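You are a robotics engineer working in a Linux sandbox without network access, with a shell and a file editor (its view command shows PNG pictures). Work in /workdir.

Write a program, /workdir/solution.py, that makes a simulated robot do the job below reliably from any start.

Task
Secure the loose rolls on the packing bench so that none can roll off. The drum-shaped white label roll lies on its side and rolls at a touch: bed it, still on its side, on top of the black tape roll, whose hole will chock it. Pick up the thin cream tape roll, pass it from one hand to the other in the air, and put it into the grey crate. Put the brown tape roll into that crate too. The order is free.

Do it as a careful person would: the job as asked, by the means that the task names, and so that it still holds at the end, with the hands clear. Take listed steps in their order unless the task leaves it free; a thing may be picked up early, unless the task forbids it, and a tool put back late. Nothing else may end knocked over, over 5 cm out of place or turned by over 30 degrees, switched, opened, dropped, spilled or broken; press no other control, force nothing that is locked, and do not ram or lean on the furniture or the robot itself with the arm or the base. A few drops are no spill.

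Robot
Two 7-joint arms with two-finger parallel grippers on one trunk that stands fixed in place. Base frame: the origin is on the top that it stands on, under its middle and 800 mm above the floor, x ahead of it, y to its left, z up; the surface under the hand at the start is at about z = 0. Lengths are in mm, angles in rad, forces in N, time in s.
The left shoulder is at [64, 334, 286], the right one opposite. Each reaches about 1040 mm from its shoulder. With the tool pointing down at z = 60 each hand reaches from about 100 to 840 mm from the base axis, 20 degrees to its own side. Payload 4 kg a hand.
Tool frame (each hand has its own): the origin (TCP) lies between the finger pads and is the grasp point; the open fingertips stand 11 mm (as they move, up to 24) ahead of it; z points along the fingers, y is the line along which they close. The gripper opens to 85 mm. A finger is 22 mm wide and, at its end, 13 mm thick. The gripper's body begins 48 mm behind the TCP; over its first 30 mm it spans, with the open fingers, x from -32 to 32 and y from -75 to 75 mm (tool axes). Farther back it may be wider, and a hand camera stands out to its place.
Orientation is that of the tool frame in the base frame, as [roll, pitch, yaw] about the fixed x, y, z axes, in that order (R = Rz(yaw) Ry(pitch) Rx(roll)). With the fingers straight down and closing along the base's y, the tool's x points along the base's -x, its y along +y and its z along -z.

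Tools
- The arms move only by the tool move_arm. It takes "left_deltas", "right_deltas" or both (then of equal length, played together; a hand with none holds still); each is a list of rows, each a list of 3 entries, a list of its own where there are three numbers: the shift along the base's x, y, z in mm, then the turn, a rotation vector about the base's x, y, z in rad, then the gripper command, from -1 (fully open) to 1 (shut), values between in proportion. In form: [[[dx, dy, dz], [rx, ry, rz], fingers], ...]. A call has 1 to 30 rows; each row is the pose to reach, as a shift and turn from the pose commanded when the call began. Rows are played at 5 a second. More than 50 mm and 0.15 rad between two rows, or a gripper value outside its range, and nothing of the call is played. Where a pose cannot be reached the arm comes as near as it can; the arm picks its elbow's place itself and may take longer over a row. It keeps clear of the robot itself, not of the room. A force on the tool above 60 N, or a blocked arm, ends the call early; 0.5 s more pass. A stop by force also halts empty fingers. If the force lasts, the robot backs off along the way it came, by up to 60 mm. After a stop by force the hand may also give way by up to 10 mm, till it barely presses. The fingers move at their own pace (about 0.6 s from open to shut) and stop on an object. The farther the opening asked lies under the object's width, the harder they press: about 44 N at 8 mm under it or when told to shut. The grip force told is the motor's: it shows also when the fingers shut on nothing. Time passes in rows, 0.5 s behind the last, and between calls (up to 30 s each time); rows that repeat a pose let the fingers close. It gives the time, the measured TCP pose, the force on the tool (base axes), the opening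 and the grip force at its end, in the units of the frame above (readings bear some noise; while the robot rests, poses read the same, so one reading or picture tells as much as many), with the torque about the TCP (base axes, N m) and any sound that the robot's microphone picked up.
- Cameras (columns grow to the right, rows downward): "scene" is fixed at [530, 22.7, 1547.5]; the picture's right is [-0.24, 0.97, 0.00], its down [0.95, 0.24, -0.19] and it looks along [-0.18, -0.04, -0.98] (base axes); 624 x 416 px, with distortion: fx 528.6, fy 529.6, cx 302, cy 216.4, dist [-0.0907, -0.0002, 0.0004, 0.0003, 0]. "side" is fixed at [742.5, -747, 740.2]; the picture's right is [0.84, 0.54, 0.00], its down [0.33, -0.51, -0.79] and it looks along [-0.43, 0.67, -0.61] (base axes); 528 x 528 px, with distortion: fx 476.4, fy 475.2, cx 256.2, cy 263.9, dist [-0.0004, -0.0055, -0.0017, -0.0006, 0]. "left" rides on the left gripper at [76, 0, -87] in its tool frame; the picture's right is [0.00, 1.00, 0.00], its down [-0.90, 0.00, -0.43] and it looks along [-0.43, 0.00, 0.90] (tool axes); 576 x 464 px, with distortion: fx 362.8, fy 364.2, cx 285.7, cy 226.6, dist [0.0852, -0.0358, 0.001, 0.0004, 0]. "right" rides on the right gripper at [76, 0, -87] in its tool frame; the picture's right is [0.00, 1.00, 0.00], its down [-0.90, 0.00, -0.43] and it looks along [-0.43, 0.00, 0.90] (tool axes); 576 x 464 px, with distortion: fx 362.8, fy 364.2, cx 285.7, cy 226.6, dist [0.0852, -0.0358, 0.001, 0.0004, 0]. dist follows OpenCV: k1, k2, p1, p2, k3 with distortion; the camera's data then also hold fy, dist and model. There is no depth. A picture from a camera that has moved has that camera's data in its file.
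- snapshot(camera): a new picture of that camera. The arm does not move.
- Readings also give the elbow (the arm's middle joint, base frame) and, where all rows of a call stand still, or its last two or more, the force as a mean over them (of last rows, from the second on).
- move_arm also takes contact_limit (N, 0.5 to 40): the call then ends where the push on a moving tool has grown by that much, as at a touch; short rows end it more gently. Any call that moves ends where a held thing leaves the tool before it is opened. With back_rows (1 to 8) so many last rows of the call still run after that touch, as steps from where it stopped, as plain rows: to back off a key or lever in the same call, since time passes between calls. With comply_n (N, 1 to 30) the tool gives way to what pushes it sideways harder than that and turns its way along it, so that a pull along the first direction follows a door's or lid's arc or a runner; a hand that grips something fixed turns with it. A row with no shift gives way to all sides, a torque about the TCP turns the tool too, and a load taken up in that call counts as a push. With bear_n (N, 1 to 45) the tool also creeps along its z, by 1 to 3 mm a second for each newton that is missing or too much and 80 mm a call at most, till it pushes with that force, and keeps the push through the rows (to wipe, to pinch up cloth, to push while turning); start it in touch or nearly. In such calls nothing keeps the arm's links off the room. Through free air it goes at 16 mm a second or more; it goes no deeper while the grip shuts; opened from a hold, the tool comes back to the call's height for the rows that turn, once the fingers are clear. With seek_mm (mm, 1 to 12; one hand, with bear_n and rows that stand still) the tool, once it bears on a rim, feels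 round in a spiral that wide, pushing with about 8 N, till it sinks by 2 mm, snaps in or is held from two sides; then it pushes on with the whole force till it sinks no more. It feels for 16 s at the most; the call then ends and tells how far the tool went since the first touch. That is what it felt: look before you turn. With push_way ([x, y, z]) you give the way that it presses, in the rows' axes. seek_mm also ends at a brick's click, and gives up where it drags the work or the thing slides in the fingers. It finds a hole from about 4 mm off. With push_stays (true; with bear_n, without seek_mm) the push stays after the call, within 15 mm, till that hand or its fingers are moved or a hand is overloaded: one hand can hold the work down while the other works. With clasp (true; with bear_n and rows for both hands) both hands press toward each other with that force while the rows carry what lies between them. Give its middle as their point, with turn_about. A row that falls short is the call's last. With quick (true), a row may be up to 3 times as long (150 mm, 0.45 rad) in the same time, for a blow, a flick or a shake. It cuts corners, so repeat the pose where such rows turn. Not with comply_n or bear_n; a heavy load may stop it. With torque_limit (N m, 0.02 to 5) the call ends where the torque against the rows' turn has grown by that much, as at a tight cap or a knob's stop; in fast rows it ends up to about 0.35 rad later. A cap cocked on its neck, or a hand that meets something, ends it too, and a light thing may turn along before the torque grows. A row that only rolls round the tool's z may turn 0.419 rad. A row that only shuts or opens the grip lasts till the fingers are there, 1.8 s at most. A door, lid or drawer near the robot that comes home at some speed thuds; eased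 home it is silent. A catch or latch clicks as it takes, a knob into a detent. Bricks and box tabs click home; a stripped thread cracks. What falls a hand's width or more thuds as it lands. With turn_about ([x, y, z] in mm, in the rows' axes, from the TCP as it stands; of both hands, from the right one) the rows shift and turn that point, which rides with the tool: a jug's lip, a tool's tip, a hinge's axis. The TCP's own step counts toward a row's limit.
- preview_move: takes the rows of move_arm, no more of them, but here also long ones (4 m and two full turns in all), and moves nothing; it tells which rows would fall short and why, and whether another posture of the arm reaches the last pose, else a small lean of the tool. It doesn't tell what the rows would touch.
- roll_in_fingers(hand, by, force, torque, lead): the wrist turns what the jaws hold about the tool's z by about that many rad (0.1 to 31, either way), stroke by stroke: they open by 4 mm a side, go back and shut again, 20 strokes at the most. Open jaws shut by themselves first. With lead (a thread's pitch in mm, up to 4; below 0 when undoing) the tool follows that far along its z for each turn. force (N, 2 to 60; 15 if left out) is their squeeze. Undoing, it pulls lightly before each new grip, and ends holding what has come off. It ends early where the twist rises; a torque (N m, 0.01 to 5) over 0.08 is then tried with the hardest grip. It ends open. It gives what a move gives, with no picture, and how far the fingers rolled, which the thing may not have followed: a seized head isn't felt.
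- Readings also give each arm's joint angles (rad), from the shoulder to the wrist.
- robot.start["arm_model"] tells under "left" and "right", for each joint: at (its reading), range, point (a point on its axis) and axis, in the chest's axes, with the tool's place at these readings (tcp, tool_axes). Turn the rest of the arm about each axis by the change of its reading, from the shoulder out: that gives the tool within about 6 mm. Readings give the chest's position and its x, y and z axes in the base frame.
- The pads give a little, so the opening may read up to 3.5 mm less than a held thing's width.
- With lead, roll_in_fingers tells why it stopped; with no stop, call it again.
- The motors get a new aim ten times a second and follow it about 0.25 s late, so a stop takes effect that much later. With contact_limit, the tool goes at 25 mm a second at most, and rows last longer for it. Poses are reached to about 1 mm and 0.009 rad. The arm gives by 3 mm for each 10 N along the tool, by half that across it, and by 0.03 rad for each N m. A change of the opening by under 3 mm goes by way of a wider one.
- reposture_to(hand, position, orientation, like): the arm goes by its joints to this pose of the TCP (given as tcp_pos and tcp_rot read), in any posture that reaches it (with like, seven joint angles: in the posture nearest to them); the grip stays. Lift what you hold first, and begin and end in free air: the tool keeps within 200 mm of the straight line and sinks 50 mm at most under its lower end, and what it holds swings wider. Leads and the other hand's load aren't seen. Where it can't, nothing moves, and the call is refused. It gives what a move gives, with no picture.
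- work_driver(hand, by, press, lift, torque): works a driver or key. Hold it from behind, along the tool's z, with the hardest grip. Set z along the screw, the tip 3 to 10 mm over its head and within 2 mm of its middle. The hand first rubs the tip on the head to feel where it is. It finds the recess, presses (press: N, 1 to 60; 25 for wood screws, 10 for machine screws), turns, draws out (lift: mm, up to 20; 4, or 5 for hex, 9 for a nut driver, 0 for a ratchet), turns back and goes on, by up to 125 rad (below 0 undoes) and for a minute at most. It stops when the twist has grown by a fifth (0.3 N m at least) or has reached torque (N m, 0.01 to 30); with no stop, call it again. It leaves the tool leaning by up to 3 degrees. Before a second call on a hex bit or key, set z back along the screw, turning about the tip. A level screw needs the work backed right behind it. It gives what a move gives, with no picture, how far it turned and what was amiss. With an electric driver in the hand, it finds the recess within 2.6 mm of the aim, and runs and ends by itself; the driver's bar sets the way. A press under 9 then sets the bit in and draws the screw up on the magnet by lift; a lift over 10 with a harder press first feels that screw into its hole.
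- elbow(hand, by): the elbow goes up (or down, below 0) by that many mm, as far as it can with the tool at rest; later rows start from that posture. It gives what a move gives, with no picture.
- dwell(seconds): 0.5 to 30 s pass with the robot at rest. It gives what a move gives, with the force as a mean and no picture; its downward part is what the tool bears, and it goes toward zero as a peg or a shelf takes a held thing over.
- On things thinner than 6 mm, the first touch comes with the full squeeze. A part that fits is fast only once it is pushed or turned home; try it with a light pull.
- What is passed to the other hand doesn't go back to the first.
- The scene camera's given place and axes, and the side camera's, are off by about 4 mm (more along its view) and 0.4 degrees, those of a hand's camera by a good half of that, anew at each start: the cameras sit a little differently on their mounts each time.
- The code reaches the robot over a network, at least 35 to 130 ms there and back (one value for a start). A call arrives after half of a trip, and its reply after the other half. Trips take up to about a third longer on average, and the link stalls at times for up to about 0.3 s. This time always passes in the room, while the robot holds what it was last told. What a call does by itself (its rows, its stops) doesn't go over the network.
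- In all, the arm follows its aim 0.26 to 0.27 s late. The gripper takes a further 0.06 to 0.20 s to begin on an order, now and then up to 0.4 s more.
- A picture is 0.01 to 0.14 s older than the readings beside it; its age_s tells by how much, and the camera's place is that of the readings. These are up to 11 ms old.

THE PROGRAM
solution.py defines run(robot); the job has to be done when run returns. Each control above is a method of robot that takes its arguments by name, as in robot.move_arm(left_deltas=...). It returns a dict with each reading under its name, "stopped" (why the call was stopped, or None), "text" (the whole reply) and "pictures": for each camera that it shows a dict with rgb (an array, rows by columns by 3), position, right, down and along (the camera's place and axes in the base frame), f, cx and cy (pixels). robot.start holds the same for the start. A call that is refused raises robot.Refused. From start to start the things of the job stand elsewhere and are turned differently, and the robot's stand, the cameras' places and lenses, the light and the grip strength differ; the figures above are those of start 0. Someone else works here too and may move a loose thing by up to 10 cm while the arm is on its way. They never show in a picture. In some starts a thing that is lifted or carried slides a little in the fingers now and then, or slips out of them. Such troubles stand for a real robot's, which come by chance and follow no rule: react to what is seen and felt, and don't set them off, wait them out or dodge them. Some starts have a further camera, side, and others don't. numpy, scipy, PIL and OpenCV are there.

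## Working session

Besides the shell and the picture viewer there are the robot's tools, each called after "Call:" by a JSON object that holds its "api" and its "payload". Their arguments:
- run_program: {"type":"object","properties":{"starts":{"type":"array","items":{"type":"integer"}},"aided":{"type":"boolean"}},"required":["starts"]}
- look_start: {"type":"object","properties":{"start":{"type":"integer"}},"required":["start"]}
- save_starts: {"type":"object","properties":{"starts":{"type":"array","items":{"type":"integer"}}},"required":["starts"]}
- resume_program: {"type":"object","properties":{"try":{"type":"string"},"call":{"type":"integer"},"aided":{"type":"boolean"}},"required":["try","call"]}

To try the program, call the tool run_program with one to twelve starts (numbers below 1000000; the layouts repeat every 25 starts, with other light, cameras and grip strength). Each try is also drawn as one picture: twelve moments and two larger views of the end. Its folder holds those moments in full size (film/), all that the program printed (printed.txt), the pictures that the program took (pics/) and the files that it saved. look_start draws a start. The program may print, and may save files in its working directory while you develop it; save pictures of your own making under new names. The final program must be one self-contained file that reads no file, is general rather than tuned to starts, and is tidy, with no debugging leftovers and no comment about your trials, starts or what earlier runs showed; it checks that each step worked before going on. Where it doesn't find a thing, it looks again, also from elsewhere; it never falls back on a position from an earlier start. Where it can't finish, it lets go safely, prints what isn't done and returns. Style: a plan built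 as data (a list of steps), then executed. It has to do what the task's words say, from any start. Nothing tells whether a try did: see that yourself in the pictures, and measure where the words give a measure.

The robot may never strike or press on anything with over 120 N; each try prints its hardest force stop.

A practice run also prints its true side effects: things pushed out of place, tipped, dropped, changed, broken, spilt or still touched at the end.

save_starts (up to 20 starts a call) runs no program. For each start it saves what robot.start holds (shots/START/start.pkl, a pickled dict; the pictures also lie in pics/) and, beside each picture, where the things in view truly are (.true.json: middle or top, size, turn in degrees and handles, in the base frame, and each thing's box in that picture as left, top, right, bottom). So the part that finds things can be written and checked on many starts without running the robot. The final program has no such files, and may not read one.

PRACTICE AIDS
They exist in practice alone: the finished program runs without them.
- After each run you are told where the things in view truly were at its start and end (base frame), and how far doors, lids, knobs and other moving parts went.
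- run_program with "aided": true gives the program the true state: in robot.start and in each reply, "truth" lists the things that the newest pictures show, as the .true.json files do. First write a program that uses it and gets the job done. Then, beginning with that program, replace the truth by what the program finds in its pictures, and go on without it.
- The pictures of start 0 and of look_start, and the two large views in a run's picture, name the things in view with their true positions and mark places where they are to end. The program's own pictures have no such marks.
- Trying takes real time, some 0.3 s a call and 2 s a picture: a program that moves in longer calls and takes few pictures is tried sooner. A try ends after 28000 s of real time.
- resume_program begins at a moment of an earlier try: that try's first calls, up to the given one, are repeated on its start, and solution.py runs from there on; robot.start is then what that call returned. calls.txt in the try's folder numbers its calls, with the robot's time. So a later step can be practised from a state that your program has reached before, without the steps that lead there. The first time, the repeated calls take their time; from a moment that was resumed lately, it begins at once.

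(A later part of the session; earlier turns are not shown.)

Call:
{"api": "run_program", "payload": {"starts": [17,19,21,12,23,3,4,5,6,8,14,20], "aided": true}}

```text
start 17: the program ran to its end; ended at 295 s after 150 calls; force stops 1, the hardest at 60 N; side effects: none; picture: runs/010_start17/film.png
truly, at the start (base frame, mm): label roll middle [298.0, -180.0, 40.0], turned -22.0 degrees; duct tape middle [451.0, -145.0, 24.0], turned -125.0 degrees; masking tape middle [321.0, -334.0, 13.0], turned -45.0 degrees; weighing tote middle [400.0, 160.0, 90.0], turned -180.0 degrees; parcel tape roll middle [623.0, -337.0, 24.0], turned -167.0 degrees; right box flap middle [230.0, -528.0, 319.0], turned to 112.0 degrees (shut 0.0, open 110.0); front box flap middle [424.0, -710.0, 316.0], turned to 108.0 degrees (shut 0.0, open 110.0)
truly, at the end (base frame, mm): label roll middle [443.0, -133.0, 85.0], turned -16.0 degrees; duct tape middle [455.0, -137.0, 24.0], turned -127.0 degrees; masking tape middle [482.0, 163.0, 17.0], turned -19.0 degrees; weighing tote middle [400.0, 160.0, 90.0], turned -180.0 degrees; parcel tape roll middle [321.0, 163.0, 28.0], turned -104.0 degrees; right box flap middle [230.0, -528.0, 319.0], turned to 112.0 degrees (shut 0.0, open 110.0); front box flap middle [424.0, -710.0, 316.0], turned to 108.0 degrees (shut 0.0, open 110.0)
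truly, parts that move: right box flap turns from 0 (shut) to 110 (open) degrees: 112 at the start, 112 to 112 on the way, 112 at the end; front box flap turns from 0 (shut) to 110 (open) degrees: 108 at the start, 108 to 108 on the way, 108 at the end
scenario label late 4.15
  setback: the label roll slipped out of the right hand
all done

start 19: the program ran to its end; ended at 315 s after 146 calls; force stops 0; side effects: none; picture: runs/010_start19/film.png
truly, at the start (base frame, mm): label roll middle [300.0, -168.0, 40.0], turned -140.0 degrees; duct tape middle [478.0, -156.0, 24.0], turned 167.0 degrees; masking tape middle [460.0, -328.0, 13.0], turned 59.0 degrees; weighing tote middle [526.0, 134.0, 90.0], turned 6.0 degrees; parcel tape roll middle [651.0, -257.0, 24.0], turned 119.0 degrees; right box flap middle [230.0, -528.0, 319.0], turned to 112.0 degrees (shut 0.0, open 110.0); front box flap middle [424.0, -710.0, 316.0], turned to 108.0 degrees (shut 0.0, open 110.0); cardboard offcut middle [480.0, -487.0, 2.0], turned 130.0 degrees
truly, at the end (base frame, mm): label roll middle [470.0, -163.0, 86.0], turned -134.0 degrees; duct tape middle [478.0, -156.0, 24.0], turned 167.0 degrees; masking tape middle [445.0, 125.0, 17.0], turned 3.0 degrees; weighing tote middle [526.0, 134.0, 90.0], turned 6.0 degrees; parcel tape roll middle [604.0, 144.0, 28.0], turned 110.0 degrees; right box flap middle [230.0, -528.0, 319.0], turned to 112.0 degrees (shut 0.0, open 110.0); front box flap middle [424.0, -710.0, 316.0], turned to 108.0 degrees (shut 0.0, open 110.0)
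truly, parts that move: right box flap turns from 0 (shut) to 110 (open) degrees: 112 at the start, 112 to 112 on the way, 112 at the end; front box flap turns from 0 (shut) to 110 (open) degrees: 108 at the start, 108 to 108 on the way, 108 at the end
scenario label early 8.33
  setback: the label roll slipped out of the right hand
all done

start 21: the program ran to its end; ended at 363 s after 188 calls; force stops 0; side effects: none; picture: runs/010_start21/film.png
truly, at the start (base frame, mm): label roll middle [275.0, -118.0, 40.0], turned 163.0 degrees; duct tape middle [539.0, -216.0, 24.0], turned -93.0 degrees; masking tape middle [303.0, -254.0, 13.0], turned -22.0 degrees; weighing tote middle [400.0, 160.0, 90.0], turned -180.0 degrees; parcel tape roll middle [581.0, -383.0, 24.0], turned 172.0 degrees; right box flap middle [230.0, -528.0, 319.0], turned to 112.0 degrees (shut 0.0, open 110.0); front box flap middle [424.0, -710.0, 316.0], turned to 108.0 degrees (shut 0.0, open 110.0)
truly, at the end (base frame, mm): label roll middle [529.0, -213.0, 87.0], turned 165.0 degrees; duct tape middle [539.0, -216.0, 24.0], turned -93.0 degrees; masking tape middle [320.0, 159.0, 17.0], turned -103.0 degrees; weighing tote middle [400.0, 160.0, 90.0], turned -180.0 degrees; parcel tape roll middle [479.0, 160.0, 28.0], turned 170.0 degrees; right box flap middle [230.0, -528.0, 319.0], turned to 112.0 degrees (shut 0.0, open 110.0); front box flap middle [424.0, -710.0, 316.0], turned to 108.0 degrees (shut 0.0, open 110.0)
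truly, parts that move: right box flap turns from 0 (shut) to 110 (open) degrees: 112 at the start, 112 to 112 on the way, 112 at the end; front box flap turns from 0 (shut) to 110 (open) degrees: 108 at the start, 108 to 108 on the way, 108 at the end; back box flap turns from 0 (shut) to 110 (open) degrees: 108 at the start, 108 to 108 on the way, 108 at the end
scenario cream mid 14.37
  setback: the cream tape roll slipped out of the right hand
  setback: the brown tape roll is not where it was seen
  setback: the label roll slipped out of the right hand
all done

start 12: the program ran to its end; ended at 429 s after 181 calls; force stops 0; side effects: none; picture: runs/010_start12/film.png
truly, at the start (base frame, mm): label roll middle [306.0, -75.0, 40.0], turned -158.0 degrees; duct tape middle [533.0, -165.0, 24.0], turned -170.0 degrees; masking tape middle [342.0, -262.0, 13.0], turned 111.0 degrees; weighing tote middle [400.0, 160.0, 90.0], turned -180.0 degrees; parcel tape roll middle [569.0, -356.0, 24.0], turned -160.0 degrees; right box flap middle [230.0, -528.0, 319.0], turned to 112.0 degrees (shut 0.0, open 110.0)
truly, at the end (base frame, mm): label roll middle [525.0, -173.0, 86.0], turned -166.0 degrees; duct tape middle [536.0, -170.0, 24.0], turned -170.0 degrees; masking tape middle [319.0, 160.0, 17.0], turned -87.0 degrees; weighing tote middle [400.0, 160.0, 90.0], turned -180.0 degrees; parcel tape roll middle [480.0, 158.0, 28.0], turned -167.0 degrees; right box flap middle [230.0, -528.0, 319.0], turned to 112.0 degrees (shut 0.0, open 110.0); front box flap middle [424.0, -710.0, 316.0], turned to 108.0 degrees (shut 0.0, open 110.0)
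truly, parts that move: right box flap turns from 0 (shut) to 110 (open) degrees: 112 at the start, 112 to 112 on the way, 112 at the end; front box flap turns from 0 (shut) to 110 (open) degrees: 108 at the start, 108 to 108 on the way, 108 at the end
scenario cream mid 15.0
  setback: the cream tape roll slipped out of the right hand
  setback: no clear way to the hand-over
  setback: no clear way to the hand-over
  setback: no clear way to the hand-over
  setback: no clear way to the hand-over
all done

start 23: the program ran to its end; ended at 292 s after 158 calls; force stops 0; side effects: none; picture: runs/010_start23/film.png
truly, at the start (base frame, mm): label roll middle [214.0, -190.0, 40.0], turned 105.0 degrees; duct tape middle [532.0, -160.0, 24.0], turned 48.0 degrees; masking tape middle [363.0, -262.0, 13.0], turned 81.0 degrees; weighing tote middle [400.0, 128.0, 90.0], turned -172.0 degrees; parcel tape roll middle [605.0, -367.0, 24.0], turned 81.0 degrees; right box flap middle [230.0, -528.0, 319.0], turned to 112.0 degrees (shut 0.0, open 110.0); front box flap middle [423.0, -710.0, 316.0], turned to 108.0 degrees (shut 0.0, open 110.0); back box flap middle [37.0, -710.0, 316.0], turned to 108.0 degrees (shut 0.0, open 110.0)
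truly, at the end (base frame, mm): label roll middle [529.0, -149.0, 86.0], turned 106.0 degrees; duct tape middle [532.0, -160.0, 24.0], turned 48.0 degrees; masking tape middle [479.0, 140.0, 17.0], turned -88.0 degrees; weighing tote middle [400.0, 128.0, 90.0], turned -172.0 degrees; parcel tape roll middle [317.0, 148.0, 28.0], turned 175.0 degrees; right box flap middle [230.0, -528.0, 319.0], turned to 112.0 degrees (shut 0.0, open 110.0); front box flap middle [423.0, -710.0, 316.0], turned to 108.0 degrees (shut 0.0, open 110.0)
truly, parts that move: right box flap turns from 0 (shut) to 110 (open) degrees: 112 at the start, 112 to 112 on the way, 112 at the end; front box flap turns from 0 (shut) to 110 (open) degrees: 108 at the start, 108 to 108 on the way, 108 at the end; back box flap turns from 0 (shut) to 110 (open) degrees: 108 at the start, 108 to 108 on the way, 108 at the end
scenario cream mid 6.33
  setback: the cream tape roll slipped out of the right hand
all done

start 3: the program ran to its end; ended at 465 s after 205 calls; force stops 0; side effects: none; picture: runs/010_start3/film.png
truly, at the start (base frame, mm): label roll middle [337.0, -71.0, 40.0], turned -49.0 degrees; duct tape middle [483.0, -79.0, 24.0], turned 163.0 degrees; masking tape middle [405.0, -312.0, 13.0], turned 15.0 degrees; weighing tote middle [400.0, 160.0, 90.0], turned -180.0 degrees; parcel tape roll middle [636.0, -296.0, 24.0], turned 82.0 degrees; right box flap middle [230.0, -528.0, 319.0], turned to 112.0 degrees (shut 0.0, open 110.0); front box flap middle [424.0, -710.0, 316.0], turned to 108.0 degrees (shut 0.0, open 110.0)
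truly, at the end (base frame, mm): label roll middle [478.0, -70.0, 87.0], turned -60.0 degrees; duct tape middle [483.0, -79.0, 24.0], turned 163.0 degrees; masking tape middle [321.0, 162.0, 17.0], turned 37.0 degrees; weighing tote middle [400.0, 160.0, 90.0], turned -180.0 degrees; parcel tape roll middle [479.0, 159.0, 28.0], turned 6.0 degrees; right box flap middle [230.0, -528.0, 319.0], turned to 112.0 degrees (shut 0.0, open 110.0); front box flap middle [424.0, -710.0, 316.0], turned to 108.0 degrees (shut 0.0, open 110.0)
truly, parts that move: right box flap turns from 0 (shut) to 110 (open) degrees: 112 at the start, 112 to 112 on the way, 112 at the end; front box flap turns from 0 (shut) to 110 (open) degrees: 108 at the start, 108 to 108 on the way, 108 at the end
scenario brown mid 14.96
  setback: the brown tape roll is not where it was seen
  setback: the brown tape roll slipped out of the right hand
  setback: the brown tape roll slipped out of the left hand
all done

start 4: the program ran to its end; ended at 2550 s after 539 calls; force stops 0; side effects: none; picture: runs/010_start4/film.png
truly, at the start (base frame, mm): label roll middle [263.0, -134.0, 40.0], turned -43.0 degrees; duct tape middle [451.0, -101.0, 24.0], turned -178.0 degrees; masking tape middle [387.0, -293.0, 13.0], turned -45.0 degrees; weighing tote middle [400.0, 160.0, 90.0], turned 180.0 degrees; parcel tape roll middle [668.0, -281.0, 24.0], turned -83.0 degrees; right box flap middle [230.0, -528.0, 319.0], turned to 112.0 degrees (shut 0.0, open 110.0)
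truly, at the end (base frame, mm): label roll middle [444.0, -94.0, 87.0], turned -45.0 degrees; duct tape middle [451.0, -101.0, 24.0], turned -178.0 degrees; masking tape middle [318.0, 161.0, 17.0], turned 97.0 degrees; weighing tote middle [400.0, 160.0, 90.0], turned -180.0 degrees; parcel tape roll middle [479.0, 129.0, 28.0], turned -59.0 degrees; right box flap middle [230.0, -528.0, 319.0], turned to 112.0 degrees (shut 0.0, open 110.0); front box flap middle [423.0, -710.0, 316.0], turned to 108.0 degrees (shut 0.0, open 110.0)
truly, parts that move: right box flap turns from 0 (shut) to 110 (open) degrees: 112 at the start, 112 to 112 on the way, 112 at the end; front box flap turns from 0 (shut) to 110 (open) degrees: 108 at the start, 108 to 108 on the way, 108 at the end; back box flap turns from 0 (shut) to 110 (open) degrees: 108 at the start, 108 to 108 on the way, 108 at the end; left box flap turns from 0 (shut) to 110 (open) degrees: 112.1 at the start, 112.1 to 112.1 on the way, 112.1 at the end; tare key slides from 0 (shut) to 2 (open) mm: -0 at the start, -0 to -0 on the way, -0 at the end
scenario brown late 14.1
  setback: the brown tape roll slipped out of the right hand
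  setback: the brown tape roll was not found
  setback: the brown tape roll was not found
  setback: the brown tape roll was not found
  setback: the brown tape roll was not found
  setback: the brown tape roll was not found
  setback: the brown tape roll was not found
all done

start 5: the program ran to its end; ended at 546 s after 188 calls; force stops 0; side effects: duct tape was pushed out of place; picture: runs/010_start5/film.png
truly, at the start (base frame, mm): label roll middle [184.0, -114.0, 40.0], turned -147.0 degrees; duct tape middle [444.0, -98.0, 24.0], turned 117.0 degrees; masking tape middle [323.0, -334.0, 13.0], turned 58.0 degrees; weighing tote middle [400.0, 160.0, 90.0], turned 180.0 degrees; parcel tape roll middle [559.0, -305.0, 24.0], turned 145.0 degrees; right box flap middle [230.0, -528.0, 319.0], turned to 112.0 degrees (shut 0.0, open 110.0)
truly, at the end (base frame, mm): label roll middle [397.0, -116.0, 86.0], turned 91.0 degrees; duct tape middle [397.0, -127.0, 24.0], turned 122.0 degrees; masking tape middle [479.0, 160.0, 17.0], turned -111.0 degrees; weighing tote middle [400.0, 160.0, 90.0], turned -180.0 degrees; parcel tape roll middle [319.0, 191.0, 28.0], turned -145.0 degrees; right box flap middle [230.0, -528.0, 319.0], turned to 112.0 degrees (shut 0.0, open 110.0)
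truly, parts that move: right box flap turns from 0 (shut) to 110 (open) degrees: 112 at the start, 112 to 112 on the way, 112 at the end; front box flap turns from 0 (shut) to 110 (open) degrees: 108 at the start, 108 to 108 on the way, 108 at the end
scenario label late 13.71
  setback: the label roll slipped out of the right hand
  setback: the black tape roll is not where it was seen
all done

start 6: the program ran to its end; ended at 420 s after 187 calls; force stops 0; side effects: duct tape was pushed out of place; tote was pushed out of place; picture: runs/010_start6/film.png
truly, at the start (base frame, mm): label roll middle [189.0, -130.0, 40.0], turned -100.0 degrees; duct tape middle [462.0, -167.0, 24.0], turned 148.0 degrees; masking tape middle [377.0, -340.0, 13.0], turned 18.0 degrees; weighing tote middle [373.0, 113.0, 90.0], turned -178.0 degrees; parcel tape roll middle [536.0, -363.0, 24.0], turned 136.0 degrees; right box flap middle [230.0, -528.0, 319.0], turned to 112.0 degrees (shut 0.0, open 110.0)
truly, at the end (base frame, mm): label roll middle [463.0, -214.0, 87.0], turned 90.0 degrees; duct tape middle [463.0, -225.0, 24.0], turned 135.0 degrees; masking tape middle [284.0, 163.0, 17.0], turned 36.0 degrees; weighing tote middle [363.0, 182.0, 90.0], turned -167.0 degrees; parcel tape roll middle [433.0, 230.0, 28.0], turned -91.0 degrees; right box flap middle [230.0, -528.0, 319.0], turned to 112.0 degrees (shut 0.0, open 110.0); front box flap middle [423.0, -710.0, 316.0], turned to 108.0 degrees (shut 0.0, open 110.0)
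truly, parts that move: right box flap turns from 0 (shut) to 110 (open) degrees: 112 at the start, 112 to 112 on the way, 112 at the end; front box flap turns from 0 (shut) to 110 (open) degrees: 108 at the start, 108 to 108 on the way, 108 at the end
scenario brown mid 13.47
  setback: the brown tape roll slipped out of the right hand
  setback: something is in the way down to the crate's floor
  setback: the label roll has moved
  setback: the black tape roll is not where it was seen
all done

start 8: the program ran to its end; ended at 290 s after 150 calls; force stops 0; side effects: none; picture: runs/010_start8/film.png
truly, at the start (base frame, mm): label roll middle [218.0, -160.0, 40.0], turned -118.0 degrees; duct tape middle [486.0, -119.0, 24.0], turned 122.0 degrees; masking tape middle [320.0, -411.0, 13.0], turned 58.0 degrees; weighing tote middle [400.0, 160.0, 90.0], turned 180.0 degrees; parcel tape roll middle [520.0, -345.0, 24.0], turned -154.0 degrees; right box flap middle [230.0, -528.0, 319.0], turned to 112.0 degrees (shut 0.0, open 110.0); front box flap middle [423.0, -710.0, 316.0], turned to 108.0 degrees (shut 0.0, open 110.0); cardboard offcut middle [480.0, -487.0, 2.0], turned 130.0 degrees; back box flap middle [37.0, -710.0, 316.0], turned to 108.0 degrees (shut 0.0, open 110.0); open sample box middle [230.0, -710.0, 123.0], turned 90.0 degrees
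truly, at the end (base frame, mm): label roll middle [481.0, -128.0, 86.0], turned -120.0 degrees; duct tape middle [486.0, -119.0, 24.0], turned 122.0 degrees; masking tape middle [479.0, 159.0, 17.0], turned -65.0 degrees; weighing tote middle [400.0, 160.0, 90.0], turned 180.0 degrees; parcel tape roll middle [319.0, 158.0, 28.0], turned -90.0 degrees; right box flap middle [230.0, -528.0, 319.0], turned to 112.0 degrees (shut 0.0, open 110.0); front box flap middle [423.0, -710.0, 316.0], turned to 108.0 degrees (shut 0.0, open 110.0)
truly, parts that move: right box flap turns from 0 (shut) to 110 (open) degrees: 112 at the start, 112 to 112 on the way, 112 at the end; front box flap turns from 0 (shut) to 110 (open) degrees: 108 at the start, 108 to 108 on the way, 108 at the end; back box flap turns from 0 (shut) to 110 (open) degrees: 108 at the start, 108 to 108 on the way, 108 at the end
scenario label mid 8.13
  setback: the label roll slipped out of the right hand
all done

start 14: the program ran to its end; ended at 337 s after 173 calls; force stops 0; side effects: none; picture: runs/010_start14/film.png
truly, at the start (base frame, mm): label roll middle [258.0, -145.0, 40.0], turned -50.0 degrees; duct tape middle [515.0, -101.0, 24.0], turned 84.0 degrees; masking tape middle [347.0, -397.0, 13.0], turned -76.0 degrees; weighing tote middle [365.0, 136.0, 90.0], turned -3.0 degrees; parcel tape roll middle [640.0, -330.0, 24.0], turned -166.0 degrees; right box flap middle [230.0, -528.0, 319.0], turned to 112.0 degrees (shut 0.0, open 110.0)
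truly, at the end (base frame, mm): label roll middle [509.0, -107.0, 86.0], turned 29.0 degrees; duct tape middle [518.0, -101.0, 24.0], turned 86.0 degrees; masking tape middle [287.0, 141.0, 17.0], turned 63.0 degrees; weighing tote middle [365.0, 137.0, 90.0], turned -3.0 degrees; parcel tape roll middle [449.0, 162.0, 28.0], turned -148.0 degrees; right box flap middle [230.0, -528.0, 319.0], turned to 112.0 degrees (shut 0.0, open 110.0); front box flap middle [423.0, -710.0, 316.0], turned to 108.0 degrees (shut 0.0, open 110.0)
truly, parts that move: right box flap turns from 0 (shut) to 110 (open) degrees: 112 at the start, 112 to 112 on the way, 112 at the end; front box flap turns from 0 (shut) to 110 (open) degrees: 108 at the start, 108 to 108 on the way, 108 at the end
scenario cream mid 13.91
  setback: the cream tape roll slipped out of the right hand
  setback: no clear way to the hand-over
  setback: no clear way to the hand-over
  setback: no clear way to the hand-over
  setback: no clear way to the hand-over
all done

start 20: the program ran to its end; ended at 356 s after 166 calls; force stops 0; side effects: duct tape was pushed out of place; picture: runs/010_start20/film.png
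truly, at the start (base frame, mm): label roll middle [198.0, -79.0, 40.0], turned 80.0 degrees; duct tape middle [430.0, -144.0, 24.0], turned 74.0 degrees; masking tape middle [317.0, -357.0, 13.0], turned -43.0 degrees; weighing tote middle [400.0, 160.0, 90.0], turned -180.0 degrees; parcel tape roll middle [520.0, -371.0, 24.0], turned -50.0 degrees; right box flap middle [230.0, -528.0, 319.0], turned to 112.0 degrees (shut 0.0, open 110.0); front box flap middle [424.0, -710.0, 316.0], turned to 108.0 degrees (shut 0.0, open 110.0)
truly, at the end (base frame, mm): label roll middle [361.0, -117.0, 86.0], turned 106.0 degrees; duct tape middle [363.0, -128.0, 24.0], turned 78.0 degrees; masking tape middle [479.0, 160.0, 17.0], turned 52.0 degrees; weighing tote middle [400.0, 160.0, 90.0], turned -180.0 degrees; parcel tape roll middle [319.0, 192.0, 28.0], turned 28.0 degrees; right box flap middle [230.0, -528.0, 319.0], turned to 112.0 degrees (shut 0.0, open 110.0); front box flap middle [424.0, -710.0, 316.0], turned to 108.0 degrees (shut 0.0, open 110.0)
truly, parts that move: right box flap turns from 0 (shut) to 110 (open) degrees: 112 at the start, 112 to 112 on the way, 112 at the end; front box flap turns from 0 (shut) to 110 (open) degrees: 108 at the start, 108 to 108 on the way, 108 at the end
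scenario label late 14.56
  setback: the cream tape roll is not where it was seen
  setback: the label roll slipped out of the right hand
  setback: the black tape roll has moved
all done
```

```bash
cd /workdir && ls && ls runs 2>/dev/null; ls runs/010 | head -30; wc -l dev/p*.py
```

```text
dev
pics
runs
shots
solution.py
start0
summ.py
003_start0
004_start15
005_start2
006_start1
006_start10
006_start12
006_start13
006_start20
006_start22
006_start23
006_start24
006_start3
006_start7
006_start8
006_start9
007_start10
007_start11
007_start14
007_start20
007_start24
007_start3
007_start4
007_start5
007_start6
007_start7
007_start8
007_start9
008_start0
008_start1
008_start13
008_start15
008_start16
008_start17
008_start18
008_start19
008_start2
008_start21
008_start22
008_start24
009_start21
010_start12
010_start14
010_start17
010_start19
010_start20
010_start21
010_start23
010_start3
010_start4
010_start5
010_start6
010_start8
  241 dev/p1_geometry.py
  327 dev/p2_vision.py
  123 dev/p3_arm.py
  236 dev/p4_cell.py
  202 dev/p5_look.py
  423 dev/p6_job.py
   63 dev/probe.py
 1615 totalls: cannot access 'runs/010': No such file or directory
```

```bash
cd /workdir/dev && cat p1_geometry.py p2_vision.py
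```

```text
"""Secures the loose rolls on the packing bench.

The cream tape roll is picked up, passed to the other hand and set down in the crate, the brown
roll follows it, and the label roll is bedded on the black roll.  Things are found by fitting
their outlines to camera pictures; moves are planned on a model of the arms and of what was seen.
Lengths are in mm and angles in rad; a pose is a 4 x 4 matrix in the base frame.
"""
from contextlib import suppress
from copy import copy
from dataclasses import dataclass, replace
from itertools import chain, product
from typing import Callable

import cv2
import numpy as np
from scipy.spatial.distance import cdist
from scipy.spatial.transform import Rotation

# ---------------------------------------------------------------------------- geometry

X, Y, UP = np.eye(3)
TURN = 2 * np.pi
DEG = np.pi / 180


def unit(v):
    return v / np.maximum(np.linalg.norm(v, axis=-1, keepdims=True), 1e-9)


def dot(a, b):
    return (a * b).sum(-1)


def rotation(vector):
    return cv2.Rodrigues(np.asarray(vector, float))[0]


def rotvec(matrix):
    return Rotation.from_matrix(matrix).as_rotvec()


def roll_pitch_yaw(axes):
    yaw = np.arctan2(axes[1, 0], axes[0, 0])
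    rest = rotation(-yaw * UP) @ axes
    return np.array([np.arctan2(-rest[1, 2], rest[1, 1]), np.arctan2(-rest[2, 0], rest[0, 0]), yaw])


def across(axis):
    """Two unit vectors square to an axis, or to each of many; the first is horizontal."""
    first = unit(np.cross(axis, UP) + np.where(np.abs(axis[..., 2:]) > 0.9999, X, 0.0))
    second = unit(np.cross(axis, first))
    return np.cross(second, axis), second


def heading(angle):
    return np.stack([np.cos(angle), np.sin(angle), np.zeros_like(angle)], -1)


def circle(centre, axis, radius, count):
    first, second = across(axis)
    angles = np.arange(count)[:, None] * TURN / count
    return centre + radius * (np.cos(angles) * first + np.sin(angles) * second)


def aligning(a, b):
    """The least rotation that takes unit vector a to unit vector b."""
    normal = np.cross(a, b)
    axis = unit(normal) if np.linalg.norm(normal) > 1e-6 else across(a)[0]
    return rotation(axis * np.arctan2(np.linalg.norm(normal), a @ b))


def make_pose(position, axes):
    pose = np.eye(4)
    pose[:3, :3], pose[:3, 3] = axes, position
    return pose


def tool_pose(position, closing, pointing):
    return make_pose(position, np.column_stack([np.cross(closing, pointing), closing, pointing]))


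def shifted(pose, shift):
    return make_pose(pose[:3, 3] + shift, pose[:3, :3])


def backed(pose, distance):
    """The pose drawn back along its fingers."""
    return shifted(pose, -distance * pose[:3, 2])


def transform(pose, points):
    return points @ pose[:3, :3].T + pose[:3, 3]


def gap(a, b):
    """Distance and angle between two poses."""
    cosine = (np.sum(a[:3, :3] * b[:3, :3]) - 1) / 2
    return np.linalg.norm(a[:3, 3] - b[:3, 3]), np.arccos(np.clip(cosine, -1, 1))


def close(a, b, distance, angle):
    return bool(np.all(np.array(gap(a, b)) <= (distance, angle)))


def between(a, b, step, spin=0.0):
    """Poses after a up to b on a straight line, with an extra turn about the vertical."""
    shift, turn = b[:3, 3] - a[:3, 3], rotvec(b[:3, :3] @ a[:3, :3].T)
    count = max(np.linalg.norm(shift) / step, np.linalg.norm(turn + spin * UP) / 0.09, 1)
    parts = np.linspace(0, 1, int(np.ceil(count)) + 1)[1:]
    return [make_pose(a[:3, 3] + s * shift, rotation(s * spin * UP) @ rotation(s * turn) @ a[:3, :3])
            for s in parts]


def through(corners, step=30.0):
    """Poses after the first corner on straight lines through the others."""
    return [pose for a, b in zip(corners, corners[1:]) for pose in between(a, b, step)]


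def corner_distance(a, b):
    """Signed distance to the solid in which both signed distances are negative."""
    return np.hypot(np.maximum(a, 0), np.maximum(b, 0)) + np.minimum(np.maximum(a, b), 0)


# ---------------------------------------------------------------------------- the things


@dataclass(frozen=True)
class Kind:
    """A hollow cylinder: outer radius, radii of its card core and its hole, length."""
    name: str
    radius: float
    core: float
    hole: float
    length: float


CREAM = Kind("cream tape roll", 56.0, 41.2, 38.0, 25.0)
BROWN = Kind("brown tape roll", 53.0, 41.2, 38.0, 48.0)
BLACK = Kind("black tape roll", 57.5, 41.2, 38.0, 48.0)
LABEL = Kind("label roll", 40.0, 15.0, 12.7, 94.0)
KINDS = (CREAM, BROWN, BLACK, LABEL)


@dataclass(frozen=True, eq=False)
class Roll:
    kind: Kind
    centre: np.ndarray
    axis: np.ndarray
    score: float = 0.0

    def moved(self, pose):
        return replace(self, centre=transform(pose, self.centre), axis=pose[:3, :3] @ self.axis)

    def distance(self, points):
        offset = points - self.centre
        along = offset @ self.axis
        out = np.linalg.norm(offset - along[:, None] * self.axis, axis=1)
        return corner_distance(np.maximum(out - self.kind.radius, self.kind.hole - out),
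                               np.abs(along) - self.kind.length / 2)

    @property
    def tilt(self):
        """Angle of the axis from the vertical."""
        return np.arccos(min(1.0, abs(self.axis[2])))

    @property
    def drop(self):
        """Height of the centre over the lowest point."""
        return self.kind.radius * np.sin(self.tilt) + self.kind.length / 2 * np.cos(self.tilt)

    def balls(self):
        """Spheres (x, y, z, radius) that fill the roll."""
        kind = self.kind
        size = min((kind.radius - kind.hole) / 2, 12.0)
        ends = np.linspace(-1, 1, 2 + int(kind.length // 40)) * (kind.length / 2 - size)
        centres = np.concatenate([circle(self.centre + t * self.axis, self.axis, kind.radius - size, 20)
                                  for t in ends])
        return np.column_stack([centres, np.full(len(centres), size)])

    def motion_to(self, other):
        """The least rigid motion that takes this roll to the other's place."""
        turn = aligning(self.axis, other.axis * np.sign(self.axis @ other.axis + 1e-9))
        return make_pose(other.centre - turn @ self.centre, turn)

    def near(self, other, distance, angle):
        return bool(np.linalg.norm(self.centre - other.centre) <= distance
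                    and abs(self.axis @ other.axis) >= np.cos(angle))


@dataclass(frozen=True, eq=False)
class Crate:
    centre: np.ndarray
    axis: np.ndarray
    score: float = 0.0
    OUTER, INNER = (200.0, 150.0), (186.5, 137.0)
    HEIGHT, FLOOR, LIP, WALL = 180.0, 4.5, 40.0, 7.0

    def outside(self, points, half):
        """Signed horizontal distance to a rectangle with these half sizes."""
        offset = points - self.centre
        return corner_distance(np.abs(offset @ self.axis) - half[0],
                               np.abs(offset @ np.cross(UP, self.axis)) - half[1])

    def distance(self, points):
        inner, height = self.outside(points, self.INNER), points[:, 2] - self.HEIGHT
        wall = corner_distance(np.maximum(-inner, inner - self.WALL), height)
        lip = corner_distance(np.maximum(-inner, self.outside(points, self.OUTER)),
                              np.maximum(height, -height - self.LIP))
        return np.minimum(wall, lip)

    def hides(self, eye, points):
        """Which points lie behind the crate's walls, seen from an eye above its rim."""
        parts = np.linspace(0, 1, 12)[:, None] * (self.HEIGHT - points[:, 2]) / (eye[2] - points[:, 2])
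        sides = self.outside(points + parts[..., None] * (eye - points), self.INNER) < 0
        return sides.any(0) & ~sides.all(0)

    def contains(self, roll):
        return bool(self.outside(roll.centre, self.INNER) < 0 and roll.centre[2] < self.HEIGHT - 50)


class Carton:
    """The open cardboard carton: its footprint as seen, with room for its outward flaps."""
    CELL, ORIGIN, CELLS = 10.0, np.array([-200.0, -1000.0]), (120, 200)
    WALLS, FLAPS, OVERHANG = 240.0, 385.0, 62.0

    @classmethod
    def grid(cls):
        x, y = np.indices(cls.CELLS) * cls.CELL + cls.ORIGIN[:, None, None]
        return np.stack([x, y, np.zeros_like(x)], -1)

    def __init__(self, footprint):
        cells = cv2.distanceTransform((~footprint).astype(np.uint8), cv2.DIST_L2, 5)
        self.reach = np.minimum(cells, max(self.CELLS)) * self.CELL

    def distance(self, points):
        cell = np.clip(np.rint((points[:, :2] - self.ORIGIN) / self.CELL), 0, np.array(self.CELLS) - 1)
        flat = self.reach[tuple(cell.astype(int).T)] - self.CELL / 2
        overhang = np.interp(points[:, 2], [self.WALLS, self.FLAPS], [0, self.OVERHANG])
        return corner_distance(flat - overhang, points[:, 2] - self.FLAPS)


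# ---------------------------------------------------------------------------- vision


def blur(image, sigma):
    return cv2.GaussianBlur(image, (0, 0), sigma)


class View:
    """One picture with its camera, its edges, and its colours relative to the bench."""

    def __init__(self, picture, balls=(), white=None, shift=0.0):
        self.rgb = np.asarray(picture["rgb"], np.float32)
        self.position = np.asarray(picture["position"], float) + shift
        self.axes = np.column_stack([picture["right"], picture["down"], picture["along"]])
        self.focal = np.array([picture["f"], picture.get("fy", picture["f"])])
        self.middle = np.array([picture["cx"], picture["cy"]])
        self.lens = np.asarray(picture.get("dist", np.zeros(5)), float)
        self.open = self._uncovered(circle(ball[:3], unit(ball[:3] - self.position), ball[3], 12)
                                    for ball in balls if (ball[:3] - self.position) @ self.axes[:, 2] > ball[3])
        self.white = self._bench_colour() if white is None else white
        red, green, blue = np.moveaxis(np.log((blur(self.rgb, 0.7) + 4) / (self.white + 4)), -1, 0)
        self.red, self.yellow, self.light = red - green, green - blue, green
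        self._sharp = self._edge_field()
        self._fields = {}

    def project(self, points):
        """Pixels of points; those beside or behind the camera fall far outside the picture."""
        local = (points - self.position) @ self.axes
        depth = np.maximum(local[..., 2], 1e-3)
        x, y = np.clip(local[..., 0] / depth, -3, 3), np.clip(local[..., 1] / depth, -3, 3)
        k1, k2, p1, p2, k3 = self.lens
        r = np.minimum(x * x + y * y, 1.5)
        radial = 1 + r * (k1 + r * (k2 + r * k3))
        return np.stack([x * radial + 2 * p1 * x * y + p2 * (r + 2 * x * x),
                         y * radial + 2 * p2 * x * y + p1 * (r + 2 * y * y)], -1) * self.focal + self.middle

    def pixel_size(self, point):
        return max((point - self.position) @ self.axes[:, 2], 60.0) / self.focal[0]

    @staticmethod
    def sample(image, pixels):
        """Bilinear readings of a map at pixels of any array shape; 0 outside the picture."""
        flat = pixels.reshape(-1, 2).astype(np.float32)
        table = np.pad(flat, ((0, -len(flat) % 1024), (0, 0))).reshape(-1, 1024, 2)
        values = cv2.remap(image.astype(np.float32, copy=False), table, None, cv2.INTER_LINEAR)
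        return values.reshape(-1, *image.shape[2:])[:len(flat)].reshape(pixels.shape[:-1] + image.shape[2:])

    def shows(self, points):
        return self.sample(self.open, self.project(points)) > 0.5

    def edges(self, sigma):
        """Edge directions as (cos, sin) of twice the normal's angle, and where the view is open."""
        sigma = 0.6 * 1.4 ** np.clip(np.rint(np.log(sigma / 0.6) / np.log(1.4)), 0, 9)
        if sigma not in self._fields:
            self._fields[sigma] = np.dstack([blur(self._sharp, sigma) * self.open[..., None], self.open])
        return self._fields[sigma]

    def past(self, roll):
        """This view less what a roll covers."""
        rims = [circle(roll.centre + end * (roll.kind.length / 2 + 1.5) * roll.axis, roll.axis, roll.kind.radius + 2, 24)
                for end in (-1, 1)]
        view = copy(self)
        view.open, view._fields = self.open * self._uncovered([np.concatenate(rims)]), {}
        return view

    def _uncovered(self, covers):
        """1 where the picture is not covered by the hull of any of these sets of points."""
        mask = np.zeros(self.rgb.shape[:2], np.float32)
        mask[2:-2, 2:-2] = 1
        for points in covers:
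            cv2.fillConvexPoly(mask, cv2.convexHull(np.rint(self.project(points)).astype(np.int32)), 0)
        return mask

    def _bench_colour(self):
        pixels = self.rgb[(self.open > 0) & (self.rgb.max(-1) < 252)]
        low, high = np.percentile(pixels[:, 1], [60, 90])
        return np.median(pixels[(pixels[:, 1] >= low) & (pixels[:, 1] <= high)], axis=0)

    def _edge_field(self):
        smooth = blur(self.rgb, 0.7)
        gx, gy = cv2.Scharr(smooth, -1, 1, 0) / 32, cv2.Scharr(smooth, -1, 0, 1) / 32
        xx, yy, xy = (gx * gx).mean(-1), (gy * gy).mean(-1), (gx * gy).mean(-1)
        slope = np.sqrt(xx + yy)
        ridge = np.maximum(slope - blur(slope, 2.0), 0)
        strength = ridge / (cv2.dilate(ridge, np.ones((3, 3), np.uint8)) + 1.2)
        return np.dstack([xx - yy, 2 * xy]) * (strength / (xx + yy + 1e-6))[..., None]


def edge_score(view, outline, sigma, needed=0.6):
    """How well each of many outlines (points, tangents, weights) lies on the picture's edges."""
    points, tangents, weights = outline
    pixels = view.project(points)
    du, dv = np.moveaxis(view.project(points + 0.2 * tangents) - pixels, -1, 0)
    field = view.sample(view.edges(sigma), pixels)
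    match = (field[..., 0] * (dv * dv - du * du) - 2 * field[..., 1] * du * dv) / (du * du + dv * dv + 1e-9)
    return dot(weights, match) / np.maximum(dot(weights, field[..., 2]), needed * weights.sum(-1) + 1e-9)


def roll_outline(kind, centres, axes, eye, count):
    """The edges of a roll that face the eye, for many placings at once."""
    axes = axes * np.where(dot(eye - centres, axes) < 0, -1, 1)[:, None]
    first, second = across(axes)
    angles = (np.arange(count) + 0.5)[:, None] * TURN / count
    out = np.cos(angles) * first[:, None] + np.sin(angles) * second[:, None]
    around = np.cos(angles) * second[:, None] - np.sin(angles) * first[:, None]
    half = (axes * kind.length / 2)[:, None]
    near, far = centres[:, None] + half, centres[:, None] - half
    height = dot(eye - near, axes[:, None])
    aside = eye - near - height[..., None] * axes[:, None]
    facing = dot(aside, out)
    face = np.clip(12 * height / np.linalg.norm(eye - near, axis=-1), 0, 1) * np.ones(count)
    wall = (facing > kind.radius) * 1.0
    share = (kind.length / (np.maximum(height, 0) + kind.length))[..., None]
    visible = np.linalg.norm((1 - share) * kind.hole * out + share * aside, axis=-1) < kind.hole - 1
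    inner = 0.7 * kind.hole / 38
    parts = [(near + kind.radius * out, around, np.maximum(face, wall)),
             (far + kind.radius * out, around, wall),
             (near + kind.core * out, around, inner * face),
             (near + kind.hole * out, around, inner * face),
             (far + kind.hole * out, around, inner * face * visible)]
    distance = np.linalg.norm(aside, axis=-1, keepdims=True)
    cosine = np.minimum(kind.radius / np.maximum(distance, 1e-6), 1)
    steps = np.linspace(-0.9, 0.9, max(2, round(count * kind.length / TURN / kind.radius)))[:, None]
    for side in (-1, 1):
        flank = cosine * unit(aside) + side * np.sqrt(1 - cosine ** 2) * np.cross(axes[:, None], unit(aside))
        line = centres[:, None] + kind.radius * flank + steps * half
        slant = np.clip(2 * (distance - kind.radius) / (np.abs(height)[..., None] + kind.length), 0, 1)
        parts.append((line, np.broadcast_to(axes[:, None], line.shape), slant[..., 0] * np.ones(len(steps))))
    return [np.concatenate(part, axis=1) for part in zip(*parts)]


def crate_outline(centres, axes, count):
    """The outer and inner edges of the crate's rim, for many placings at once."""
    steps = np.linspace(-0.88, 0.88, count)[:, None]
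    ways = axes[:, None], np.cross(UP, axes)[:, None]
    points, tangents = [], []
    for half, i, side in product((Crate.OUTER, Crate.INNER), (0, 1), (-1, 1)):
        points.append(centres[:, None] + Crate.HEIGHT * UP + side * half[i] * ways[i]
                      + steps * half[1 - i] * ways[1 - i])
        tangents.append(np.broadcast_to(ways[1 - i], points[-1].shape))
    points = np.concatenate(points, axis=1)
    return points, np.concatenate(tangents, axis=1), np.ones(points.shape[:2])


def colour_share(view, mask, points):
    """For each row of points, the share of the visible ones that lie in the mask."""
    pixels = view.project(points)
    seen = view.sample(view.open, pixels)
    return dot(view.sample(mask, pixels), seen) / np.maximum(seen.sum(-1), 0.3 * seen.shape[-1])


def roll_colour(view, kind, centres, axes):
    """From 0 to 1: whether the picture has this roll's colour at each of many placings."""
    red, yellow, light = view.red, view.yellow, view.light
    if kind is LABEL:
        ends = (red < 0.09) & (light > -0.9) & (yellow > 0.13)
        mask, needed = ends | ((red < 0.09) & (light > -0.2)), 0.7
    elif kind is CREAM:
        ends = mask = (light > -0.6) & (red < 0.09) & (yellow > -0.12) & (yellow < 0.2)
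        needed = 0.85
    elif kind is BROWN:
        ends = mask = (red > 0.15) & (yellow > 0.33)
        needed = 0.3
    else:
        ends = mask = (light < -0.42) & (red < 0.09) & (yellow < 0.13)
        needed = 0.65
    sight = view.position - centres
    axes = axes * np.where(dot(sight, axes) < 0, -1, 1)[:, None]
    first, second = across(axes)
    angles = np.arange(12)[:, None] * TURN / 12
    out = np.cos(angles) * first[:, None] + np.sin(angles) * second[:, None]
    face = (centres + axes * kind.length / 2)[:, None] + (kind.radius + kind.core) / 2 * out
    towards = unit(sight - dot(sight, axes)[:, None] * axes)[:, None]
    wall = (centres[:, None] + kind.radius * unit(towards + 0.7 * out)
            + 0.35 * kind.length * np.cos(5 * angles) * axes[:, None])
    frontal = np.clip(2 * dot(unit(sight), axes) - 0.4, 0, 1)
    share = frontal * colour_share(view, ends, face) + (1 - frontal) * colour_share(view, mask, wall)
    return np.minimum(share / needed, 1)


def climb(score, spread, pixel, rounds=12, tries=140):
    """The offset that gives the best score, by the cross-entropy method from coarse to fine."""
    random = np.random.default_rng(0)
    spread = np.asarray(spread, float)
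    mean, shape = np.zeros(len(spread)), np.eye(len(spread))
    for sigma in np.geomspace(max(0.5 * spread[:3].max() / pixel, 0.6), 0.6, rounds):
        draws = mean + random.standard_normal((tries, len(spread))) @ np.linalg.cholesky(shape).T
        draws[0] = mean
        best = draws[np.argsort(-score(draws * spread, sigma))[:tries // 8]]
        centred = best - mean
        mean, shape = best.mean(0), 0.25 * shape + 0.75 * centred.T @ centred / len(best)
    return mean * spread


def nudged(thing, offsets):
    """Centres and axes of a thing under many offsets (shift, rotation vector)."""
    return thing.centre + offsets[:, :3], Rotation.from_rotvec(offsets[:, 3:]).apply(thing.axis)


def fit_roll(view, guess, shift, lift, tip, needed=0.6):
    """The roll's best fit near a guess that may be off sideways, in height and in tilt."""
    def score(offsets, sigma):
        outline = roll_outline(guess.kind, *nudged(guess, offsets), view.position, 40)
        return edge_score(view, outline, sigma, needed)

    pixel = view.pixel_size(guess.centre)
    swing = max(tip, 6 * DEG) if guess.tilt > 10 * DEG else tip
    offset = climb(score, [shift, shift, lift, tip, tip, swing], pixel, 16 if tip else 11)[None]
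    centres, axes = nudged(guess, offset)
    return Roll(guess.kind, centres[0], axes[0], float(score(offset, 0.6)[0]))


def credibility(view, fit):
    """A fit's score, lowered if its colour is wrong or if only some of its sides lie on edges."""
    placing = fit.centre[None], fit.axis[None]
    points, tangents, weights = roll_outline(fit.kind, *placing, view.position, 72)
    pixels = view.project(points[0])
    normals = unit(view.project(points[0] + 0.2 * tangents[0]) - pixels)[:, ::-1] * [1, -1]
    normals *= np.sign(dot(normals, pixels - view.project(fit.centre)))[:, None]
    sides = weights * np.maximum(heading(np.arange(16) * TURN / 16)[:, :2] @ normals.T - 0.7, 0)
    weaker_half = np.sort(edge_score(view, (points, tangents, sides), 0.6, needed=0.2))[:8].mean()
    return float(min(fit.score, 1.7 * weaker_half) * roll_colour(view, fit.kind, *placing)[0])


def peaks(centres, scores, count, apart):
    """Indices of the best scores whose places keep a distance."""
    scores, chosen = scores.copy(), []
    while len(chosen) < count and len(scores) and scores.max() > 0:
        chosen.append(int(scores.argmax()))
        scores[np.linalg.norm(centres - centres[chosen[-1]], axis=1) < apart] = 0
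    return chosen


def best(fits):
    return max((fit for fit in fits if fit), key=lambda fit: fit.score, default=None)


def in_batches(function, *arrays, size=4000):
    return np.concatenate([function(*(a[i:i + size] for a in arrays))
                           for i in range(0, len(arrays[0]), size)] or [np.zeros(0)])


def places(middle, reach, step):
    x, y = np.meshgrid(*(np.arange(m - r, m + r + 1, step) for m, r in zip(middle, np.ones(2) * reach)))
    return np.stack([x.ravel(), y.ravel(), np.zeros(x.size)], -1)


def search_roll(view, kind, middle, reach, tilt, floor=0.0, free=False):
    """Fits, by outline and colour, of a roll that rests at about this tilt on a floor, anywhere in a region."""
    height = floor + Roll(kind, UP, np.cos(tilt) * UP + np.sin(tilt) * X).drop
    step = 4.0 if tilt == 0 else 7.0
    spots = places(middle, reach, step) + height * UP
    spots = spots[view.sample(np.ones_like(view.open), view.project(spots)) > 0.5]
    if not len(spots):
        return []
    yaws = np.arange(0, np.pi if tilt > 85 * DEG else TURN, 12 * DEG if tilt else TURN)
    ways = np.cos(tilt) * UP + np.sin(tilt) * heading(yaws)
    centres, axes = np.repeat(spots, len(ways), axis=0), np.tile(ways, (len(spots), 1))
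    colours = in_batches(lambda c, a: roll_colour(view, kind, c, a), centres, axes, size=20000)
    centres, axes, colours = (a[colours > 0.7] for a in (centres, axes, colours))
    sigma = 0.55 * step / view.pixel_size(np.median(spots, axis=0))
    scores = colours * in_batches(
        lambda c, a: edge_score(view, roll_outline(kind, c, a, view.position, 14), sigma), centres, axes)
    fits = [fit_roll(view, Roll(kind, centres[i], axes[i]), step, 8.0 if free else 2.0, 8 * DEG * free)
            for i in peaks(centres, scores, 8, 20.0)]
    return [replace(fit, score=credibility(view, fit)) for fit in fits]


def fit_crate(view, guess, shift, needed=0.6):
    def score(offsets, sigma):
        return edge_score(view, crate_outline(*nudged(guess, offsets), 20), sigma, needed)

    offset = climb(score, [shift, shift, 2, 0, 0, shift / 200], view.pixel_size(guess.centre + Crate.HEIGHT * UP))
    centres, axes = nudged(guess, offset[None])
    return Crate(centres[0] * [1, 1, 0], axes[0], float(score(offset[None], 0.6)[0]))


def search_crate(view, middle, reach):
    """The best fit of a grey crate anywhere in a region."""
    grey = ((view.yellow < -0.02) & (view.light < -0.1)) | ((view.yellow < 0.06) & (view.light < -0.5))
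    spots = places(middle, reach, 10.0)
    disc = np.concatenate([r * heading(np.arange(10) * TURN / 10) for r in (60, 125)]) + Crate.HEIGHT * UP
    spots = spots[colour_share(view, grey, spots[:, None] + disc) > 0.5]
    if not len(spots):
        return None
    ways = heading(np.arange(0, np.pi, 4 * DEG))
    centres, axes = np.repeat(spots, len(ways), axis=0), np.tile(ways, (len(spots), 1))
    sigma = 5 / view.pixel_size(np.median(spots, axis=0) + Crate.HEIGHT * UP)
    scores = in_batches(lambda c, a: edge_score(view, crate_outline(c, a, 6), sigma), centres, axes)
    fits = [fit_crate(view, Crate(centres[i], axes[i]), 6.0) for i in peaks(centres, scores, 8, 12.0)]
    return best(fits)


def find_carton(views):
    """The bench cells that look like cardboard in some view and like bare bench in none."""
    grid = Carton.grid()
    card, bare = np.zeros(Carton.CELLS, bool), np.zeros(Carton.CELLS, bool)
    for view in views:
        pixels = view.project(grid)
        card |= view.sample(view.open * (view.red > 0.12) * (view.yellow > 0.12), pixels) > 0.5
        bare |= view.sample(view.open * (view.red < 0.06) * (view.light > -0.3), pixels) > 0.5
    solid = cv2.morphologyEx((card & ~bare).astype(np.uint8), cv2.MORPH_CLOSE, np.ones((3, 3), np.uint8))
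    _, blobs, stats, _ = cv2.connectedComponentsWithStats(
        cv2.morphologyEx(solid, cv2.MORPH_OPEN, np.ones((3, 3), np.uint8)))
    large = np.flatnonzero(stats[1:, cv2.CC_STAT_AREA] * Carton.CELL ** 2 > 200 ** 2) + 1
    return Carton(np.isin(blobs, large))


def camera_offset(view, pose, opening):
    """How far a hand camera sits from its given place (tool axes), told by the open pads in its picture."""
    half, points, tangents = opening / 2, [], []
    for side in (-1, 1):
        for start, end in (((-11, half, -22), (-11, half, 4)), ((11, half + 7.2, -10), (11, half + 7.2, 7)),
                           ((-6, half, 11), (6, half, 11)), ((11, half + 1, -26.5), (11, half + 6, -26.5))):
            start, end = np.array([start, end]) * [1, side, 1]
            points.append(np.linspace(start, end, 12))
            tangents.append(np.tile(unit(end - start), (12, 1)))
    points, tangents = np.concatenate(points), np.concatenate(tangents) @ pose[:3, :3].T

    def score(offsets, sigma):
        seen = transform(pose, points - offsets[:, None])
        return edge_score(view, (seen, tangents, np.ones(seen.shape[:2])), sigma)

    offset = climb(score, [3.0, 3.0, 3.0], 0.25, rounds=18, tries=240)
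    return offset, float(score(offset[None], 0.6)[0])
```

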